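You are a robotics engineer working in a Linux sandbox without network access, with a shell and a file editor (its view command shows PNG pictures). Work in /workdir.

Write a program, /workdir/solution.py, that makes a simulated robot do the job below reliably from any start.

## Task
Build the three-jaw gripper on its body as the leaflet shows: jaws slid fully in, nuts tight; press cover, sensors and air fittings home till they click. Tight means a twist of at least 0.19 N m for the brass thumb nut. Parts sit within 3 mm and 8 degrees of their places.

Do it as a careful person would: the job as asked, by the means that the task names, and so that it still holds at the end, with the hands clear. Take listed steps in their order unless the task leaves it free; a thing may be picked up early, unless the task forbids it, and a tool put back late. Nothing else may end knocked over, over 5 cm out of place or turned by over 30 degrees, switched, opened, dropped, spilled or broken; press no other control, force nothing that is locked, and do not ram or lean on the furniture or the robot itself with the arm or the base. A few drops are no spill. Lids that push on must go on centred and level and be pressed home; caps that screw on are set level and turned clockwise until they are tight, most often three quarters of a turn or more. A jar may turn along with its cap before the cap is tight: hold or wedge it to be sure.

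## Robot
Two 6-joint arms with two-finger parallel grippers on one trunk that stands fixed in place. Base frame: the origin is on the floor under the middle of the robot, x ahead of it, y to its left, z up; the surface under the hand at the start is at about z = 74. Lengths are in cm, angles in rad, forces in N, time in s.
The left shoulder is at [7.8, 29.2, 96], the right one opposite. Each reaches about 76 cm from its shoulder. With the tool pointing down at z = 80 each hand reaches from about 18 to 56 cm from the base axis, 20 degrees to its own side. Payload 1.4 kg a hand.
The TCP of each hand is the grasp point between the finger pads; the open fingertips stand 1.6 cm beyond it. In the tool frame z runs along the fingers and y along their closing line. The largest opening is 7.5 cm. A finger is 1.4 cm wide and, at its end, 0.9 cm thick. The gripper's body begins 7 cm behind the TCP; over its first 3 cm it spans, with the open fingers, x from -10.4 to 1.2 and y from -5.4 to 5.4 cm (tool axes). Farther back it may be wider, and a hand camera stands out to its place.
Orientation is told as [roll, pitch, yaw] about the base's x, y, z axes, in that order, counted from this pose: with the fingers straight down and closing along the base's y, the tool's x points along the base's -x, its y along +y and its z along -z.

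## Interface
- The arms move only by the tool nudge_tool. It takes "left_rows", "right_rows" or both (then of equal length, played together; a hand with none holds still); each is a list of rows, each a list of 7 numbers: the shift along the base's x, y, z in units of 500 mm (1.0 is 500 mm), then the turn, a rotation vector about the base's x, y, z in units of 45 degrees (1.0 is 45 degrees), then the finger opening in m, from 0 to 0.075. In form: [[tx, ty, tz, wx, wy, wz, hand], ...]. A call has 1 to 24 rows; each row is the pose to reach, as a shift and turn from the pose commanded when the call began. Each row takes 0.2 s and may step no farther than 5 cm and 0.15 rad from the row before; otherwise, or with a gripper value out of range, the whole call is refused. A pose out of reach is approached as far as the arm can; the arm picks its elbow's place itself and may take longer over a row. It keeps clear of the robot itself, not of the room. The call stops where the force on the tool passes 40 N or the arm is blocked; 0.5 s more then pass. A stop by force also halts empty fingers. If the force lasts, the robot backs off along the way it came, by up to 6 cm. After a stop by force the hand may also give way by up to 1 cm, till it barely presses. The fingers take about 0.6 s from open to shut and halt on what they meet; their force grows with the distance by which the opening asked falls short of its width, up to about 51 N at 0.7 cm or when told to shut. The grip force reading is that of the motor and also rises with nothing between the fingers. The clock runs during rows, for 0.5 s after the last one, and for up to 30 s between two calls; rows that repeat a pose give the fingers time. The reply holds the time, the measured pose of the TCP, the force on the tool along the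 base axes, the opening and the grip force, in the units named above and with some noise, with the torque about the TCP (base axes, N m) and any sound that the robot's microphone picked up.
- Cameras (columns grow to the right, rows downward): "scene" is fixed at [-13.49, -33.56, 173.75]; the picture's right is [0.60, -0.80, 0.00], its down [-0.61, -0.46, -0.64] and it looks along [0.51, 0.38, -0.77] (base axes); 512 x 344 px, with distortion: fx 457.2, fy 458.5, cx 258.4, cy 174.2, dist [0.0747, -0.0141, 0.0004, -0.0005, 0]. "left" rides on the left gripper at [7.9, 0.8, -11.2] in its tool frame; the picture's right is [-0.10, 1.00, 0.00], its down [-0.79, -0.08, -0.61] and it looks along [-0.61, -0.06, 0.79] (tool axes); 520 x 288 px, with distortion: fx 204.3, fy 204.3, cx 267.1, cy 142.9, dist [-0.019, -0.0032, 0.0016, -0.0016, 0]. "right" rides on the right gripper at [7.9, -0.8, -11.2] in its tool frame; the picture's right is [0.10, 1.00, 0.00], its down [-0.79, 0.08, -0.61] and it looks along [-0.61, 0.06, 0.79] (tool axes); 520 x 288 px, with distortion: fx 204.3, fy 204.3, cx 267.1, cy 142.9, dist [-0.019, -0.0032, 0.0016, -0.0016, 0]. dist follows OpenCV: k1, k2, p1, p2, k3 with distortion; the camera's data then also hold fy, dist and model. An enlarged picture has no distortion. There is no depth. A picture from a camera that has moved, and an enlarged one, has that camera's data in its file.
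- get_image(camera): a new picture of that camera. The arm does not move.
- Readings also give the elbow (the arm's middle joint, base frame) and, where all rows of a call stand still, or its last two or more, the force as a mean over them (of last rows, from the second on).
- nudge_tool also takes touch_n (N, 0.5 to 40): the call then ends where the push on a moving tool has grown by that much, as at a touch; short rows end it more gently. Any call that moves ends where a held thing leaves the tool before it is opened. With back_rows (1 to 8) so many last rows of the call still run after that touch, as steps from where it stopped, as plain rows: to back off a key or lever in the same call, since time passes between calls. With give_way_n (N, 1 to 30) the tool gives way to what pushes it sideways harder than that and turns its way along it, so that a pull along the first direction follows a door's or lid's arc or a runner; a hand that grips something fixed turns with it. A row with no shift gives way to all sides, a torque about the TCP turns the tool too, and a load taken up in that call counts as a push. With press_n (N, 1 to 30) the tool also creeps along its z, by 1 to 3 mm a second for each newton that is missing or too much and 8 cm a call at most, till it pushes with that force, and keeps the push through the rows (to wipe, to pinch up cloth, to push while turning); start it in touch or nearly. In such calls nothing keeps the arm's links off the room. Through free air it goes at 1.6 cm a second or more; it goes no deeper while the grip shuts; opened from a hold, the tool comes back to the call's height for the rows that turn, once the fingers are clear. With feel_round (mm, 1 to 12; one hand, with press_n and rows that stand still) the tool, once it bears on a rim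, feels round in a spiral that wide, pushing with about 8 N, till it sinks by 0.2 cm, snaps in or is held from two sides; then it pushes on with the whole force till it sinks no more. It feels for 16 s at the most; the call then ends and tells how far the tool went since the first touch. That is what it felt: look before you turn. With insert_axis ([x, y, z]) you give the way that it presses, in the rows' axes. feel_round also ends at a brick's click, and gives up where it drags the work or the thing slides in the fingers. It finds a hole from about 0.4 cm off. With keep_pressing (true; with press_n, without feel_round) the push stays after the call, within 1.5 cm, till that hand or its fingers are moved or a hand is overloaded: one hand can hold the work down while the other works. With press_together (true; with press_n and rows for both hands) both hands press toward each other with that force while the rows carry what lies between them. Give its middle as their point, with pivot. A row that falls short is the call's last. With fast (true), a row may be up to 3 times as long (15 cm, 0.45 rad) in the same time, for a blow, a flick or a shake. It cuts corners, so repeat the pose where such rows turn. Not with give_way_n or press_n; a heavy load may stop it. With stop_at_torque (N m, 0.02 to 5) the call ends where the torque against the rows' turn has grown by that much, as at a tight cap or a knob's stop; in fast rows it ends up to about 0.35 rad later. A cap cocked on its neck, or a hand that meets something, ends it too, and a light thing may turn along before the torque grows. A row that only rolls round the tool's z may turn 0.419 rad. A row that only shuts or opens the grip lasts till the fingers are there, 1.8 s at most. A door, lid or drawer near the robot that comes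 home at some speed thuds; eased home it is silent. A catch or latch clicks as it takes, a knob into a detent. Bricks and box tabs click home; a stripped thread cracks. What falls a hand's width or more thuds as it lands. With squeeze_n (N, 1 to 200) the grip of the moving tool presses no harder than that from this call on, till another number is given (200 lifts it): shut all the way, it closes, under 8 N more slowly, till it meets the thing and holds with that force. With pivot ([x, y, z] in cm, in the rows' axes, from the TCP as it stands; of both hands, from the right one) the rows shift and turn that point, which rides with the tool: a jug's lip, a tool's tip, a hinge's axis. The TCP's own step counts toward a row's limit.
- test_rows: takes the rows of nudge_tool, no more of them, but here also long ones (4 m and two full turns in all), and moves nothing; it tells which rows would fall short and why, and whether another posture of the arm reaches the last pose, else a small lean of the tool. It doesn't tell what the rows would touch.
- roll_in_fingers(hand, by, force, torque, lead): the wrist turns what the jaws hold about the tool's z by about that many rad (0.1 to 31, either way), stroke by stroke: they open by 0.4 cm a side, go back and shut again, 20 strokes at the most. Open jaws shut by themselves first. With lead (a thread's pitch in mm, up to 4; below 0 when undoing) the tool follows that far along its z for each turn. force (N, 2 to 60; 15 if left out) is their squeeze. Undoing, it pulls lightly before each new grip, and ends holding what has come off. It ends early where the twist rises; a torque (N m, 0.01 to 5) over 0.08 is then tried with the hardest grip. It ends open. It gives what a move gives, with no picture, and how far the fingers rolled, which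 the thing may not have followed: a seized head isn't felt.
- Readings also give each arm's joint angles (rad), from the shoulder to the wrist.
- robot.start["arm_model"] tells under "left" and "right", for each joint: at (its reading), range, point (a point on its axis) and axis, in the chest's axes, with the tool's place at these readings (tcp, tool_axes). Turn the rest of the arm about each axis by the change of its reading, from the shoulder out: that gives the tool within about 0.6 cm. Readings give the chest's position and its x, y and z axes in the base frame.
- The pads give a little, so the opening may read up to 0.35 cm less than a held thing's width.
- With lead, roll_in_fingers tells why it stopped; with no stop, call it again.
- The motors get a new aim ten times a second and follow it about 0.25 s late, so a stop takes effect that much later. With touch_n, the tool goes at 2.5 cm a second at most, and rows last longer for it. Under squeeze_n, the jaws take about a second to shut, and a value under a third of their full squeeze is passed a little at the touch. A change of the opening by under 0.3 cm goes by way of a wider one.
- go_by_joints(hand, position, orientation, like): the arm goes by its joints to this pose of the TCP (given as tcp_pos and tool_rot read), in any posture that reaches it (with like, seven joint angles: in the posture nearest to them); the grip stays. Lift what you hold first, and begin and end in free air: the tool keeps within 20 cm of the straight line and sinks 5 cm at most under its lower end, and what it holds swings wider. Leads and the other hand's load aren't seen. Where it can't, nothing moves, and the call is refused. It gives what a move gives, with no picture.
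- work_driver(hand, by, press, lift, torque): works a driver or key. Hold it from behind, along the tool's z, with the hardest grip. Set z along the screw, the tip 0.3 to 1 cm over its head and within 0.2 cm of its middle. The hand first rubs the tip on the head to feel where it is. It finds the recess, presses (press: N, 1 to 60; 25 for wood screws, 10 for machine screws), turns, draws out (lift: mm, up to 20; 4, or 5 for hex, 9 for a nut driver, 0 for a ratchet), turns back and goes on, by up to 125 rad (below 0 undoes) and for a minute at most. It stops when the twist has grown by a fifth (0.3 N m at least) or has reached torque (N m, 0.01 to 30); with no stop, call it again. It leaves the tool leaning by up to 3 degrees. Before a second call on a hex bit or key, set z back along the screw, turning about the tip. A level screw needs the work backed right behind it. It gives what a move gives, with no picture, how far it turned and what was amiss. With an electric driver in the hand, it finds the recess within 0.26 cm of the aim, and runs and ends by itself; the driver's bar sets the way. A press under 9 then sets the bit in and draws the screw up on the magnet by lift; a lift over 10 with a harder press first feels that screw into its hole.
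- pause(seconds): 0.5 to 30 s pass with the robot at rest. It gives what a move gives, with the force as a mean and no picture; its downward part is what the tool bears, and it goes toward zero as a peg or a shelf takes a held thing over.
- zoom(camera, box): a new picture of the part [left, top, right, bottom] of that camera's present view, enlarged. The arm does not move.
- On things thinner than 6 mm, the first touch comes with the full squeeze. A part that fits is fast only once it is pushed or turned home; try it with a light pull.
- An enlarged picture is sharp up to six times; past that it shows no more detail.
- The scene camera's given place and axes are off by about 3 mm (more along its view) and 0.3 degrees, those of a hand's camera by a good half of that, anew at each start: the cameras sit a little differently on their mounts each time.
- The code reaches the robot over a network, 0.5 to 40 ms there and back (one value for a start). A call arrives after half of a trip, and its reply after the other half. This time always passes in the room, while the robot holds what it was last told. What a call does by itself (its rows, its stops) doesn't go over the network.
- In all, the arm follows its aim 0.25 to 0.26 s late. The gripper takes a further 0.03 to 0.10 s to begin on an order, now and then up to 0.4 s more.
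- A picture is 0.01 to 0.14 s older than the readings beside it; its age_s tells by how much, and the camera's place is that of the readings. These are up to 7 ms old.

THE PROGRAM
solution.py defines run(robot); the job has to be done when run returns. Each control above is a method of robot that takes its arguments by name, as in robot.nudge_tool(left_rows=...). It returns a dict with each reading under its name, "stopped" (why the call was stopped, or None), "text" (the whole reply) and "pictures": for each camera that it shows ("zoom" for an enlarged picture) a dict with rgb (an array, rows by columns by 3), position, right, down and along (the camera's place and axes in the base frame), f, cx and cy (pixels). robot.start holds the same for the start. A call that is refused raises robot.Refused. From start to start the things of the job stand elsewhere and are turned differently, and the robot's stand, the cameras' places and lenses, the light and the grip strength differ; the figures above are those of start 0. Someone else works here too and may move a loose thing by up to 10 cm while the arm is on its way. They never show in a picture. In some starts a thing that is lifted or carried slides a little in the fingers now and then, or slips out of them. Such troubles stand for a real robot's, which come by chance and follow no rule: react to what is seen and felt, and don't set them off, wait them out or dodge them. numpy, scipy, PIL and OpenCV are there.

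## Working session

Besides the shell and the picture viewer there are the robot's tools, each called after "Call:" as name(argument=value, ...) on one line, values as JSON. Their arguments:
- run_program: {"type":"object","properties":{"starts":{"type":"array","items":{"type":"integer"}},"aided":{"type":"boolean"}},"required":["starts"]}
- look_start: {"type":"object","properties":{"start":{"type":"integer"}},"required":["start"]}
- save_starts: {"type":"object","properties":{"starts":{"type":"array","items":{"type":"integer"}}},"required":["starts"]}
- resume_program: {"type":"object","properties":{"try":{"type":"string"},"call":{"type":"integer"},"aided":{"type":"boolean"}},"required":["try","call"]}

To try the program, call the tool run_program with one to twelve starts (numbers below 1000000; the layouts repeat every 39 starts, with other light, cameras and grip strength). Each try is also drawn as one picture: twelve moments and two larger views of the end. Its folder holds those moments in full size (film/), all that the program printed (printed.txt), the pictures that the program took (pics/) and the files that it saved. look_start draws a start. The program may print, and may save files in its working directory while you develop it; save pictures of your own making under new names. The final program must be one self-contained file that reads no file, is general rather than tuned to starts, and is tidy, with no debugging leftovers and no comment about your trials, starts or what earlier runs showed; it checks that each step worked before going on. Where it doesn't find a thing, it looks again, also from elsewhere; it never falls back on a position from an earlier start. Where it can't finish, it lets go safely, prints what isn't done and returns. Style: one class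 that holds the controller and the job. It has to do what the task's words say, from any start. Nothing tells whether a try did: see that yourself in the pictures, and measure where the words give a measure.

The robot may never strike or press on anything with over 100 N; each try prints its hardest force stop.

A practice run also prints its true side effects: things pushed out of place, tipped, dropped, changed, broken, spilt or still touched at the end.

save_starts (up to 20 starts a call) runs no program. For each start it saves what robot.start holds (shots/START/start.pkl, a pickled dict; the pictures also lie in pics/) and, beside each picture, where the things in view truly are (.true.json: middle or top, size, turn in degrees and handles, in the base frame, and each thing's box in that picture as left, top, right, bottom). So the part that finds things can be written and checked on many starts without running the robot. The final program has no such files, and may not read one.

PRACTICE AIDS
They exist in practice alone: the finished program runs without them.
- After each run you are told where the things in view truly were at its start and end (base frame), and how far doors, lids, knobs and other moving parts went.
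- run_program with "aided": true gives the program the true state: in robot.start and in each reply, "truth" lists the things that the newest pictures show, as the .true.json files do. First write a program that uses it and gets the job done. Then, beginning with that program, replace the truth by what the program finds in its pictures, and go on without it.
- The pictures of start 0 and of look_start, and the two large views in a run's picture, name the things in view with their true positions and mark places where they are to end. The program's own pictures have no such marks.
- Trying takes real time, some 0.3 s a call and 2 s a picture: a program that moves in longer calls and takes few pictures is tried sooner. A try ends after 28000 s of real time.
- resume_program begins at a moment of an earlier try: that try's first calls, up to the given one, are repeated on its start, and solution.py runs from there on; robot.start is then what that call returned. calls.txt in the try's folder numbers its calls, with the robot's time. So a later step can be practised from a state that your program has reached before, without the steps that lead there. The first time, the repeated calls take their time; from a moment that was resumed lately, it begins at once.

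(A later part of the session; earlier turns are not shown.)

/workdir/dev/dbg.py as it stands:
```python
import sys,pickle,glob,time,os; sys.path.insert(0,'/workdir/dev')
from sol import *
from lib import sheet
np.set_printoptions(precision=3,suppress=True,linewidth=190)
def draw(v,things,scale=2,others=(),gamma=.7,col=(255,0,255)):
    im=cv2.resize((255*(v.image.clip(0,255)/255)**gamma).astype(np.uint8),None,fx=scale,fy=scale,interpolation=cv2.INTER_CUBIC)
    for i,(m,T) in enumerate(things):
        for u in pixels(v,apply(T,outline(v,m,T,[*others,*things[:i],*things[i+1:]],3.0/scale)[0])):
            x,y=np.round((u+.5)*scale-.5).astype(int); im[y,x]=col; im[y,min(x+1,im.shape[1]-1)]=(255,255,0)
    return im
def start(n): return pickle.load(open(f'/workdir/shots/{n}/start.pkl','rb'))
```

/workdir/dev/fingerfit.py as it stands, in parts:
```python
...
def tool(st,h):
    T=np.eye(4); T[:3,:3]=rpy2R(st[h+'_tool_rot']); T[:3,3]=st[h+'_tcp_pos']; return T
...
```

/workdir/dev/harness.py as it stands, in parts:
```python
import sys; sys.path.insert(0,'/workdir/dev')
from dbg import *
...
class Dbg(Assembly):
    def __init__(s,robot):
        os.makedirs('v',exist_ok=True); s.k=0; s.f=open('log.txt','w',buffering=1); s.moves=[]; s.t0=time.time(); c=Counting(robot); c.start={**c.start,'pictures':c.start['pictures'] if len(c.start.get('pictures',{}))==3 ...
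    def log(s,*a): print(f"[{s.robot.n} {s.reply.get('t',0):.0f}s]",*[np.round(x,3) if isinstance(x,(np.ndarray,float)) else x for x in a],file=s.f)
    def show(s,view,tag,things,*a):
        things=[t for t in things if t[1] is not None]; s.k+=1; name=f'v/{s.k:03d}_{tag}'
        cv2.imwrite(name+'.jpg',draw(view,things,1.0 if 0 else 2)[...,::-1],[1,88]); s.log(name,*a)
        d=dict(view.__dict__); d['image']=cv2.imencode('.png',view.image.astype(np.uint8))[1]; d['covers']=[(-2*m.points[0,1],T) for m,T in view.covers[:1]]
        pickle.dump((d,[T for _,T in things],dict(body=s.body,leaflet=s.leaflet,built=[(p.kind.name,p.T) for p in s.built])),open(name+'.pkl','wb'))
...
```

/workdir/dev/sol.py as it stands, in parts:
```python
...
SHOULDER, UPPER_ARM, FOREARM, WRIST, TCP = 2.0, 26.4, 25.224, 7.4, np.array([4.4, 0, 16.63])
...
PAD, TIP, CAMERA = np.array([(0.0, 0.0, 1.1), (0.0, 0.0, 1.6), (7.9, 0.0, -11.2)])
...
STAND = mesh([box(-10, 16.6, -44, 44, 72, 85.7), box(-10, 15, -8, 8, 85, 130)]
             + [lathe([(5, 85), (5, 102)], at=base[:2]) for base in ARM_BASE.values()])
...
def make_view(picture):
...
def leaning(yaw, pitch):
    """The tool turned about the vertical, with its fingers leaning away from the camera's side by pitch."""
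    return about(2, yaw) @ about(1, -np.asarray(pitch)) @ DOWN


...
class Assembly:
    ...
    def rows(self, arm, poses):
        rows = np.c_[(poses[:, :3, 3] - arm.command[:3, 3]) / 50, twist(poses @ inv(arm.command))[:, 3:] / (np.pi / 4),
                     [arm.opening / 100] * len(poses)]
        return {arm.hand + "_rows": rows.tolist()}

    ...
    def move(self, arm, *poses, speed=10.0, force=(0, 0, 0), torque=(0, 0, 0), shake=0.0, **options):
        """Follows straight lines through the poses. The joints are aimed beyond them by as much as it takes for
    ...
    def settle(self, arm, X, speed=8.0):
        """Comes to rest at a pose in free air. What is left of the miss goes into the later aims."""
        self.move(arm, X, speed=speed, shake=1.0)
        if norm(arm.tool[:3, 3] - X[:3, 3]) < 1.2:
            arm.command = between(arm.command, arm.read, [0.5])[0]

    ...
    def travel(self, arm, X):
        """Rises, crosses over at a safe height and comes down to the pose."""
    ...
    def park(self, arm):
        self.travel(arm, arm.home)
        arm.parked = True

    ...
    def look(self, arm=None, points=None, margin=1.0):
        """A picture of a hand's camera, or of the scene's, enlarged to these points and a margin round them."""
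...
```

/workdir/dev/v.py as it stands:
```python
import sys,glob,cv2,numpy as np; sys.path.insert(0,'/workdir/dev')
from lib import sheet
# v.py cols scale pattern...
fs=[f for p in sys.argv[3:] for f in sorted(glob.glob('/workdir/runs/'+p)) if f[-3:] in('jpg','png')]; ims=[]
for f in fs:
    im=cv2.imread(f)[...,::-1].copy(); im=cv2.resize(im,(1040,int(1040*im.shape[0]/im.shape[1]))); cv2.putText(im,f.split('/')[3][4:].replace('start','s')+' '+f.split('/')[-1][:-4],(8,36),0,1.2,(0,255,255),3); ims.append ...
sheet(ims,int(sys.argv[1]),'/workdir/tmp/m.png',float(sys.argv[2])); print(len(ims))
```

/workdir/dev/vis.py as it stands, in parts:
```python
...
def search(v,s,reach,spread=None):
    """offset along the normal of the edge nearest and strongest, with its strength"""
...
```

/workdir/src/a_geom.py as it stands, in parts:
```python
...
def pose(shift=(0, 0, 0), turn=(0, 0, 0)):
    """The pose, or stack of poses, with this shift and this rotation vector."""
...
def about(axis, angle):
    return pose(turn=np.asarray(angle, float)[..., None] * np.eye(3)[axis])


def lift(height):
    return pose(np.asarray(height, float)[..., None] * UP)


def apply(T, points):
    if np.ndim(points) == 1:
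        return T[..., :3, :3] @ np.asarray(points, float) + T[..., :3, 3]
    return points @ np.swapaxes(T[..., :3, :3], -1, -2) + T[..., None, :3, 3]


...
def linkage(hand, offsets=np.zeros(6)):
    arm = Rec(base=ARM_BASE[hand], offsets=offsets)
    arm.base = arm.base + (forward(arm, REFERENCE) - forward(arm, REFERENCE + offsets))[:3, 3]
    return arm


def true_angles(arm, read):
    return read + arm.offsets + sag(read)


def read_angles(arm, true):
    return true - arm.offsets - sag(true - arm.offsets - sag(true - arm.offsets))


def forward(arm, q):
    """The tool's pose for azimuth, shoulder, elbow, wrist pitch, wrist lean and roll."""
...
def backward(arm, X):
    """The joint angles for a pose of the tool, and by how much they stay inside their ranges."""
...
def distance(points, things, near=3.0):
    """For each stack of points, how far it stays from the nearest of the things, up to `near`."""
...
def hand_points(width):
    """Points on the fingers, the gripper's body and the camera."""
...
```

View /workdir/tmp/m.png

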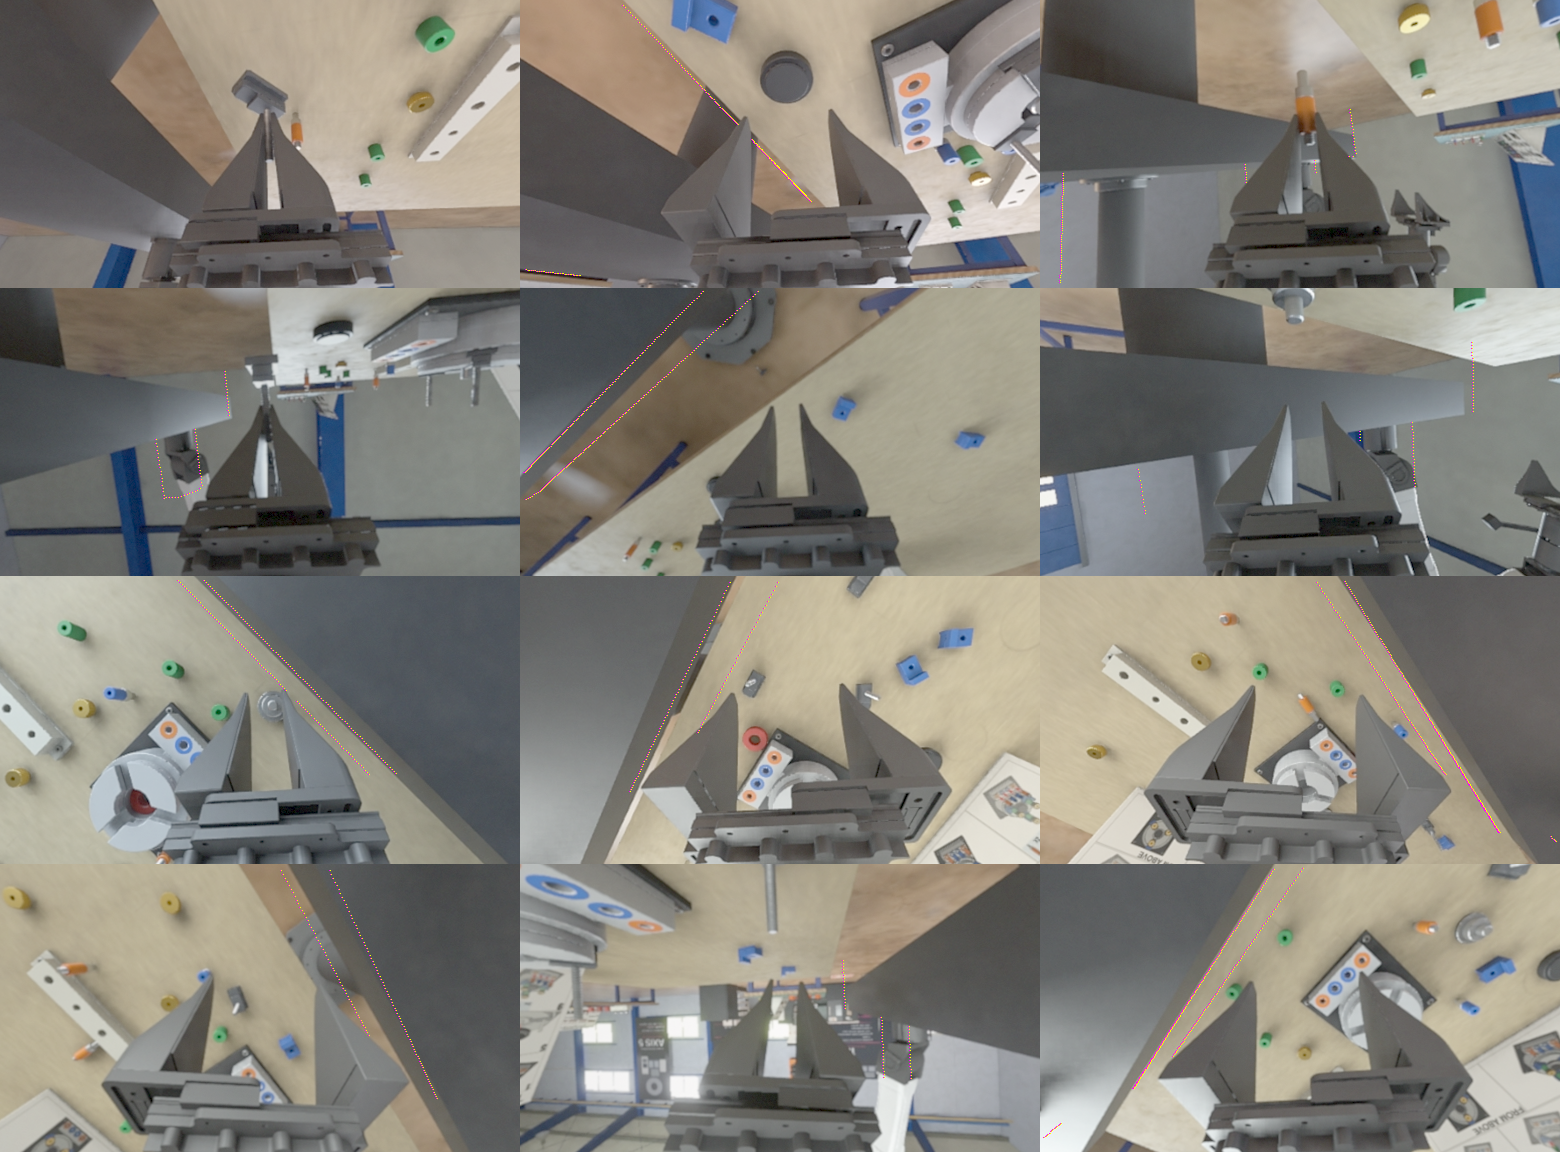

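```bash
cd /workdir; cat > solution.py <<'EOF'
import sys; sys.path.insert(0,'/workdir/dev')
from harness import *
def run(robot):
    s=Dbg(robot); arm=s.arms[0]
    for a, side in zip(s.arms, (1, -1)):
        a.home = pose(a.base + (0, 0, 2)) @ about(2, side * 0.9) @ pose((33, 0, 0)) @ leaning(0, 0.2); s.park(a)
    moves=pickle.load(open('/workdir/runs/033_start27/moves.pkl','rb')); off=moves[1][0][2]
    m=[m for m in moves[0] if m[6]==131][0]; q=m[2][-1]-off; print(q,m[3]-off)
    X=forward(arm,true_angles(arm,q)); print(X,apply(X,-TCP),apply(X,CAMERA))
    s.travel(arm,lift(8)@X)
    def test(X): return robot.test_rows(**s.rows(arm,forward(arm.nominal, read_angles(arm, backward(arm, X)[0]))))['text']
    print(test(lift([0,-.7])@X))
    for h in (6,4,2,0):
        s.settle(arm,lift(h)@X); print(h,arm.tool[:3,3]-X[:3,3],arm.q-arm.aim,arm.force,s.reply['text'][:160].replace('\n',' | '))
    print(s.reply['text'])
    print(test(lift([0,-.7])@X))
    for name in ('scene',):
        v=s.look(); s.show(v,'s',[])
    v=make_view(robot.zoom(camera='scene',box=[0,80,260,300])['pictures']['zoom']); s.show(v,'z',[])
    s.move(arm,lift(8)@X)
EOF
```

```text
(no output)
```

Call:
run_program(starts=[27])

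```text
start 27: the program ran to its end; ended at 14 s after 12 calls; force stops 0; side effects: none; picture: runs/034_start27/film.png
truly, at the start (base frame, cm): red buffer ring middle [30.3, 10.5, 74.6], turned -172.0 degrees; steel piston middle [20.1, -2.1, 75.7], turned -14.0 degrees; dark steel jaw middle [49.6, 10.4, 76.9], turned -28.0 degrees; blue stepped block middle [25.9, 27.0, 75.1], turned -76.0 degrees; green grip sleeve middle [25.9, -14.6, 75.1], turned 16.0 degrees; dark steel jaw middle [31.7, 20.8, 76.9], turned -113.0 degrees; blue stepped block middle [42.2, 21.7, 75.1], turned 110.0 degrees; green grip sleeve middle [25.4, -6.3, 75.1], turned 152.0 degrees; dark steel jaw middle [45.0, 30.8, 76.9], turned -46.0 degrees; blue stepped block middle [55.3, 30.7, 75.1], turned -167.0 degrees; green grip sleeve middle [31.9, -28.0, 75.1], turned 92.0 degrees; black round cover middle [41.2, 11.0, 74.7], turned -133.0 degrees; brass thumb nut middle [51.5, -0.4, 74.7], turned -61.0 degrees; brass thumb nut middle [38.3, -19.9, 74.7], turned -98.0 degrees; brass thumb nut middle [51.9, -20.1, 74.7], turned -147.0 degrees; orange sensor middle [33.3, 1.6, 77.5], turned 123.0 degrees
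truly, at the end (base frame, cm): red buffer ring middle [30.3, 10.5, 74.6], turned -172.0 degrees; dark steel jaw middle [49.6, 10.4, 76.9], turned -28.0 degrees; blue stepped block middle [25.9, 27.0, 75.1], turned -76.0 degrees; green grip sleeve middle [25.9, -14.6, 75.1], turned 16.0 degrees; dark steel jaw middle [31.7, 20.8, 76.9], turned -113.0 degrees; blue stepped block middle [42.2, 21.7, 75.1], turned 110.0 degrees; green grip sleeve middle [25.4, -6.3, 75.1], turned 152.0 degrees; dark steel jaw middle [45.0, 30.8, 76.9], turned -46.0 degrees; blue stepped block middle [55.3, 30.7, 75.1], turned -167.0 degrees; green grip sleeve middle [31.9, -28.0, 75.1], turned 92.0 degrees; black round cover middle [41.2, 11.0, 74.7], turned -133.0 degrees; brass thumb nut middle [51.5, -0.4, 74.7], turned -61.0 degrees; brass thumb nut middle [38.3, -19.9, 74.7], turned -98.0 degrees; brass thumb nut middle [51.9, -20.1, 74.7], turned -147.0 degrees; orange sensor middle [33.3, 1.6, 77.5], turned 123.0 degrees; orange sensor middle [41.0, 1.6, 77.5], turned 131.0 degrees
32]
 [ 0.61  -0.026 -0.792 78.398]
 [ 0.     0.     0.     1.   ]] [28.61   8.445 88.877] [20.58  -1.85  92.087]
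left hand would fall short: row 1, 2 (row 1: the arm would meet the robot's body; short by 7.6 cm and 0.035 rad; no clear posture reaches the last pose from here; it does with the tool turned by [0.262, 0.314, -0.314] rad about the base axes)
6 [-0.08  -0.106  9.575] [-0.006 -0.096 -0.05   0.144  0.006  0.005] [ 0.7 -1.1  2. ] t: 10.4 | left_tcp_pos: [20.33, -2.96, 88.02] | left_tool_rot: [-0.035, 0.651, 0.892] | left_ft_force: [0.7, -1.1, 2.0] | left_ft_torque: [0.11, -0.07, -0.02] | left_widt
4 [-0.08  -0.106  9.565] [-0.006 -0.157 -0.067  0.221  0.006  0.005] [1.3 0.9 2.9] t: 11.1 | left_tcp_pos: [20.33, -2.96, 88.01] | left_tool_rot: [-0.035, 0.651, 0.892] | left_ft_force: [1.3, 0.9, 2.9] | left_ft_torque: [0.07, -0.02, -0.01] | left_width
2 [-0.09  -0.106  9.565] [-0.006 -0.222 -0.078  0.297  0.006  0.005] [ 0.9 -0.5  1.3] t: 11.8 | left_tcp_pos: [20.32, -2.96, 88.01] | left_tool_rot: [-0.035, 0.651, 0.892] | left_ft_force: [0.9, -0.5, 1.3] | left_ft_torque: [0.09, -0.06, -0.05] | left_widt
0 [-0.09  -0.106  9.555] [-0.006 -0.29  -0.082  0.37   0.006  0.005] [0.8 0.1 1.4] t: 12.5 | left_tcp_pos: [20.32, -2.96, 88.0] | left_tool_rot: [-0.035, 0.651, 0.892] | left_ft_force: [0.8, 0.1, 1.4] | left_ft_torque: [0.04, -0.06, -0.04] | left_width:
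t: 12.5
left_tcp_pos: [20.32, -2.96, 88.0]
left_tool_rot: [-0.035, 0.651, 0.892]
left_ft_force: [0.8, 0.1, 1.4]
left_ft_torque: [0.04, -0.06, -0.04]
left_width: 7.48
left_finger_force: 0.0
left_joint angles: [0.777, 0.323, 0.0, 2.133, 0.567, 0.927, 1.721]
left_elbow: [13.27, 22.85, 121.0]
left hand out of reach, approached as far as the arm can: row 1 (row 1: the arm would meet the robot's body; short by 1.5 cm and 0.017 rad)
right_tcp_pos: [26.91, -56.32, 98.13]
right_tool_rot: [0.0, -0.204, -0.899]
right_ft_force: [2.1, -3.1, 0.5]
right_ft_torque: [0.01, 0.05, -0.01]
right_width: 7.49
right_finger_force: 0.0
right_joint angles: [-0.899, 0.223, 0.0, 1.557, 1.157, 1.571, 0.0]
right_elbow: [10.9, -35.94, 121.73]
left joints allow a turn about the tool's z of: [0.0, -0.175]
chest position: [0.0, -0.01, 95.99]
chest axes: [[1.0, 0.0, 0.0], [0.0, 1.0, 0.0], [0.0, 0.0, 1.0]]
left hand would fall short: row 2 (row 2: the arm would meet the robot's body; short by 0.7 cm and 0.0 rad; no clear posture reaches the last pose from here; it does with the tool turned by [-0.052, 0.227, -0.122] rad about the base axes)
```

```bash
cd /workdir; cat > solution.py <<'EOF'
import sys; sys.path.insert(0,'/workdir/dev')
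from harness import *
import re
def run(robot):
    s=Dbg(robot); arm=s.arms[0]
    for a, side in zip(s.arms, (1, -1)):
        a.home = pose(a.base + (0, 0, 2)) @ about(2, side * 0.9) @ pose((33, 0, 0)) @ leaning(0, 0.2); s.park(a)
    s.travel(arm,pose((40,10,92))@leaning(0,0))
    rng=np.random.default_rng(0); out=[]; n=0
    while n<700:
        y=rng.uniform(-25,35); z=rng.choice([rng.uniform(75,80),rng.uniform(75,92)]); az=np.arctan2(y-30,20)
        R=leaning(az+rng.uniform(-2,2),rng.uniform(-.9,.9))
        P=pose(np.c_[np.arange(36,10,-.5),np.full(52,y),np.full(52,z)])@R
        ok=np.cumprod(backward(arm.nominal,P)[1]>.03).astype(bool)
        d=distance(apply(P,hand_points(7.5)),[(STAND,np.eye(4))],9.)
        P=P[ok&(d<7.5)&(d>-3)][:24]; d=d[ok&(d<7.5)&(d>-3)][:24]
        if len(P)<10 or d[0]<6 or d[-1]>1.5: continue
        n+=1; w=rng.choice([2.,5.,7.5]); arm.opening=w
        try: t=robot.test_rows(**s.rows(arm,P))['text']
        except robot.Refused as e: t='REF '+str(e)
        out.append((P,w,t))
    pickle.dump(out,open('probe.pkl','wb'))
    print(robot.start['arm_model']['left'].keys())
EOF
```

```text
(no output)
```

Call:
run_program(starts=[13])

```text
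start 13: the program ran to its end; ended at 27 s after 703 calls; force stops 0; side effects: none; picture: runs/035_start13/film.png
truly, at the start (base frame, cm): red buffer ring middle [38.4, 28.4, 74.6], turned 75.0 degrees; steel piston middle [49.9, -11.1, 75.7], turned 6.0 degrees; dark steel jaw middle [40.3, 39.8, 76.9], turned -157.0 degrees; blue stepped block middle [50.2, 26.2, 75.1], turned 138.0 degrees; green grip sleeve middle [35.1, -21.7, 75.1], turned 95.0 degrees; dark steel jaw middle [56.5, 18.9, 76.9], turned 136.0 degrees; blue stepped block middle [54.4, 33.8, 75.1], turned 92.0 degrees; green grip sleeve middle [50.3, -20.0, 75.1], turned -25.0 degrees; dark steel jaw middle [65.6, 5.6, 76.9], turned 134.0 degrees; blue stepped block middle [63.6, 36.2, 75.1], turned -164.0 degrees; green grip sleeve middle [50.5, -26.6, 75.1], turned -158.0 degrees; black round cover middle [38.6, 12.9, 74.7], turned 64.0 degrees; brass thumb nut middle [35.3, -37.0, 74.7], turned 55.0 degrees; brass thumb nut middle [54.6, -19.9, 74.7], turned 91.0 degrees; brass thumb nut middle [36.0, -10.0, 74.7], turned -34.0 degrees; orange sensor middle [40.8, -10.6, 76.7], turned -60.0 degrees
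truly, at the end (base frame, cm): red buffer ring middle [38.4, 28.4, 74.6], turned 75.0 degrees; steel piston middle [49.9, -11.1, 75.7], turned 6.0 degrees; dark steel jaw middle [40.3, 39.8, 76.9], turned -157.0 degrees; blue stepped block middle [50.2, 26.2, 75.1], turned 138.0 degrees; green grip sleeve middle [35.1, -21.7, 75.1], turned 95.0 degrees; dark steel jaw middle [56.5, 18.9, 76.9], turned 136.0 degrees; blue stepped block middle [54.4, 33.8, 75.1], turned 92.0 degrees; green grip sleeve middle [50.3, -20.0, 75.1], turned -25.0 degrees; dark steel jaw middle [65.6, 5.6, 76.9], turned 134.0 degrees; blue stepped block middle [63.6, 36.2, 75.1], turned -164.0 degrees; green grip sleeve middle [50.5, -26.6, 75.1], turned -158.0 degrees; black round cover middle [38.6, 12.9, 74.7], turned 64.0 degrees; brass thumb nut middle [35.3, -37.0, 74.7], turned 55.0 degrees; brass thumb nut middle [54.6, -19.9, 74.7], turned 91.0 degrees; brass thumb nut middle [36.0, -10.0, 74.7], turned -34.0 degrees; orange sensor middle [40.8, -10.6, 76.7], turned -60.0 degrees
dict_keys(['at', 'range', 'point', 'axis', 'slides', 'tcp', 'tool_axes'])
```

```bash
cd /workdir; cat > dev/t13.py <<'EOF'
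from harness import *
import re,collections
D=pickle.load(open('/workdir/runs/035_start13/probe.pkl','rb')); nom=linkage('left')
print(collections.Counter(re.sub(r'[-\d.]+(, )?','',t)[:130] for P,w,t in D).most_common(8))
B=[]
for P,w,t in D:
    m=re.search(r'\(row (\d+): the arm would meet',t)
    if m: B.append((P[int(m[1])-1],w,int(m[1])))
X=np.array([b[0] for b in B]); W=np.array([b[1] for b in B]); k=np.array([b[2] for b in B])
d=distance(apply(X,hand_points(7.5)),[(STAND,np.eye(4))],9.); print(len(B),(k==1).sum(),np.percentile(d,[0,5,25,50,75,95,100]))
for w in (2,5,7.5): print(w,np.percentile(d[(W==w)&(k>1)],[5,25,50,75,95]))
F=np.array([P[-1] for P,w,t in D if 'meet' not in t]); print('free',len(F),np.percentile(distance(apply(F,hand_points(7.5)),[(STAND,np.eye(4))],9.),[0,25,50,75,100]))
for i in np.argsort(-d)[:14]:
    print(d[i].round(1),k[i],X[i][:3,3],'z',X[i][:3,2],'x',X[i][:3,0],backward(nom,X[i])[0])
pickle.dump((X[k>1],W[k>1],F),open('/workdir/tmp/bound.pkl','wb'))
EOF
python3 dev/t13.py
```

```text
[("left hand would fall short: row  (row : the arm would meet the robot's body; short by  cm and  rad; no clear posture reaches the l", 506), ('every row is in reach', 191), ('left hand would fall short: row  (row : joint  at its end ( is at the shoulder); short by  cm and  rad; no clear posture reaches t', 3)]
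506 0 [-2.883 -2.194 -1.155 -0.743 -0.49  -0.04   1.952]
2 [-2.136 -0.998 -0.625 -0.485 -0.035]
5 [-2.147 -1.134 -0.773 -0.492 -0.021]
7.5 [-2.361 -1.276 -0.796 -0.514 -0.119]
free 194 [-2.997 -2.694 -1.727 -0.207  1.46 ]
2.0 19 [19.    25.967 89.734] z [-0.001 -0.456 -0.89 ] x [ 0.003  0.89  -0.456] [-0.028 -0.554  2.305 -1.764 -0.473 -1.542]
1.8 20 [18.    24.775 90.007] z [ 0.055  0.086 -0.995] x [-0.53  -0.842 -0.102] [-0.217 -0.53   2.276 -1.781  0.096  1.224]
1.8 22 [17.5   23.012 89.591] z [-0.153 -0.572 -0.806] x [ 0.208  0.779 -0.592] [-0.069 -0.48   2.312 -1.693 -0.62  -1.807]
1.7 20 [18.5   33.411 89.322] z [ 0.136 -0.332 -0.933] x [-0.353  0.864 -0.359] [ 0.411 -0.553  2.31  -1.748 -0.367 -1.595]
1.6 18 [18.5   27.103 91.799] z [-0.054 -0.165 -0.985] x [ 0.305  0.936 -0.174] [-0.34  -0.577  2.219 -1.647 -0.175 -1.546]
1.6 18 [18.5   26.232 91.663] z [-0.017 -0.302 -0.953] x [ 0.055  0.952 -0.302] [-0.23  -0.59   2.229 -1.694 -0.303 -1.39 ]
1.5 21 [18.    25.724 89.015] z [-0.057 -0.29  -0.955] x [-0.185 -0.937  0.296] [ 0.327 -0.373  2.338 -1.812 -0.259  1.029]
1.3 20 [18.    33.625 91.042] z [-0.092  0.42  -0.903] x [ 0.194 -0.882 -0.43 ] [ 0.041 -0.546  2.246 -1.618  0.437  1.764]
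1.3 20 [18.5   31.846 89.189] z [-0.081  0.253 -0.964] x [ 0.294 -0.918 -0.266] [ 0.133 -0.547  2.309 -1.713  0.265  1.755]
1.1 21 [18.5   27.483 88.553] z [-0.001 -0.147 -0.989] x [-0.008 -0.989  0.147] [ 0.328 -0.491  2.366 -1.826 -0.139  1.231]
1.1 23 [18.    29.535 89.781] z [-0.012  0.42  -0.907] x [-0.026  0.907  0.42 ] [-0.749 -0.197  2.257 -1.746  0.304 -0.745]
0.7 24 [17.    28.415 88.317] z [-0.136 -0.31  -0.941] x [-0.378 -0.862  0.338] [ 0.458 -0.208  2.285 -1.809 -0.219  0.669]
0.6 24 [24.5   18.137 91.337] z [ 0.638 -0.442 -0.63 ] x [-0.518  0.359 -0.776] [-0.54  -0.921  2.575 -2.541 -0.052 -0.042]
0.3 21 [22.    31.344 87.305] z [ 0.085  0.503 -0.86 ] x [0.143 0.848 0.51 ] [-0.656 -0.077  2.327 -1.979  0.467 -1.017]
```

```bash
cd /workdir; cat > dev/t14.py <<'EOF'
from harness import *
moves=pickle.load(open('/workdir/runs/033_start27/moves.pkl','rb')); off=moves[1][0][2]; nom=linkage('left')
for m in moves[0]:
    if 108<m[6]<160 and m[0]=='left':
        P=forward(nom,m[2]-off); A=forward(nom,m[3]-off)
        print(m[6],len(P),P[-1][:3,3],A[:3,3]-P[-1][:3,3],*[distance(apply(P,hand_points(w)),[(STAND,np.eye(4))],9.).min().round(2) for w in (2.4,7.5)])
EOF
python3 dev/t14.py; sed -n 1,3p runs/033_start27/calls.txt | cut -c1-300;  sed -n 118,133p runs/033_start27/calls.txt | cut -c1-200
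```

```text
111 12 [38.183 -6.361 83.428] [-0.083  0.181 -0.088] 8.73 8.73
114 5 [38.116 -6.008 81.164] [ 0.174 -0.202  1.056] 8.57 8.57
115 1 [38.031 -6.136 81.09 ] [ 0.179 -0.074  0.89 ] 8.39 8.39
116 1 [38.558 -6.231 82.799] [-0.288  0.141 -0.609] 9.0 9.0
117 2 [38.558 -6.231 82.799] [-0.298  0.171 -0.569] 9.0 9.0
118 5 [38.431 -6.003 87.564] [-0.421  0.253 -1.164] 9.0 9.0
120 15 [19.732 -2.591 83.221] [ 0.348 -0.239  2.209] 0.64 -1.34
127 1 [20.681 -2.784 83.963] [-0.141 -0.066  1.537] 1.63 -0.4
129 4 [20.193 -2.636 79.382] [ 0.247 -0.134  2.348] 0.86 -0.9
131 11 [20.401 -2.841 78.405] [ 0.129 -0.049  1.785] 0.9 -0.84
132 11 [20.401 -2.841 78.405] [0.079 0.041 1.775] 0.9 -0.84
133 11 [20.401 -2.841 78.405] [-0.091  0.161  1.505] 0.9 -0.84
134 1 [20.779 -2.819 80.374] [-0.369  0.159  1.136] 1.41 -0.29
135 2 [20.779 -2.819 80.374] [-0.349  0.149  1.146] 1.41 -0.29
136 7 [20.675 -2.713 87.141] [-0.165  0.113  1.239] 1.65 -0.37
144 4 [19.882 -2.659 82.924] [ 0.428 -0.131  2.116] 0.81 -1.16
151 1 [20.143 -3.04  83.336] [0.097 0.25  1.604] 1.07 -0.93
153 3 [20.133 -2.715 79.398] [ 0.207 -0.275  2.062] 0.92 -0.94
155 11 [20.227 -2.942 78.402] [0.043 0.122 1.508] 0.86 -0.99
156 11 [20.227 -2.942 78.402] [0.033 0.172 1.628] 0.86 -0.99
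157 11 [20.227 -2.942 78.402] [0.083 0.172 1.668] 0.86 -0.99
158 1 [20.695 -2.97  80.666] [-0.385  0.41   1.104] 1.63 -0.37
159 2 [20.695 -2.97  80.666] [-0.345  0.39   1.154] 1.63 -0.37
1 2.6 s nudge_tool
2 5.6 s nudge_tool
3 5.6 s get_image
118 216.7 s nudge_tool
119 216.7 s zoom
120 237.9 s nudge_tool
121 237.9 s get_image
122 239.3 s zoom
123 240.6 s zoom
124 242.7 s zoom
125 245.1 s zoom
126 246.9 s zoom
127 250.6 s nudge_tool
128 250.6 s test_rows
129 251.9 s nudge_tool
130 251.9 s zoom
131 255.3 s nudge_tool
132 258.0 s nudge_tool
133 260.8 s nudge_tool
```

```bash
cd /workdir; grep -n "TROUBLE" runs/033_start7/log.txt | cut -c1-120 | head; grep "sensor" runs/033_start7/log.txt | cut -c1-130 | head -24; python3 dev/v.py 3 0.5 '033_start7/v/409*' '033_start7/v/408*' '033_start7/v/407*' '033_start7/v/410*' '033_start7/v/411*'  '033_start7/v/412*'
```

```text
111:[130 225s] TROUBLE the piston has been moved
195:[246 422s] TROUBLE the robot's stand is in the way to the jaw
639:[831 1525s] TROUBLE no sensor is found that can be gripped
[39 63s] v/025_inspect [('sensor', 0, 0.56)]
[50 73s] v/035_inspect [('sensor', 1, 0.45)]
[92 143s] shut in sensor inf inf
[118 198s] shut in sensor inf inf
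[170 281s] shut in sensor inf inf
[284 488s] shut in sensor inf inf
[309 538s] shut in sensor inf inf
[397 693s] shut in sensor inf inf
[483 863s] shut in sensor inf inf
[700 1269s] v/337_inspect [('sensor', 1, 0.42)]
[729 1327s] shut in sensor inf inf
[799 1467s] shut in sensor inf inf
[799 1467s] plan sensor (np.float64(0.5683044705416149), 'left', array([32.053, -3.536, 74.07 ]), array([31.826,  6.006, 75.94 ]))
[807 1479s] v/394_inspect [('sensor', 0, 0.63)]
[814 1502s] gripped sensor left 1.2 1.38 pitch 12.47
[831 1525s] v/403_done sensor 0.757 [ 0.022 -0.127 -0.116 -0.018  0.003  0.   ]
[831 1525s] plan sensor None
[831 1525s] TROUBLE no sensor is found that can be gripped
[836 1531s] v/404_inspect [('sensor', 1, 0.41)]
[838 1531s] plan sensor (np.float64(8.296119682385168), 'right', array([46.174,  6.789, 75.261]), array([30., -8., 74.]))
3
```

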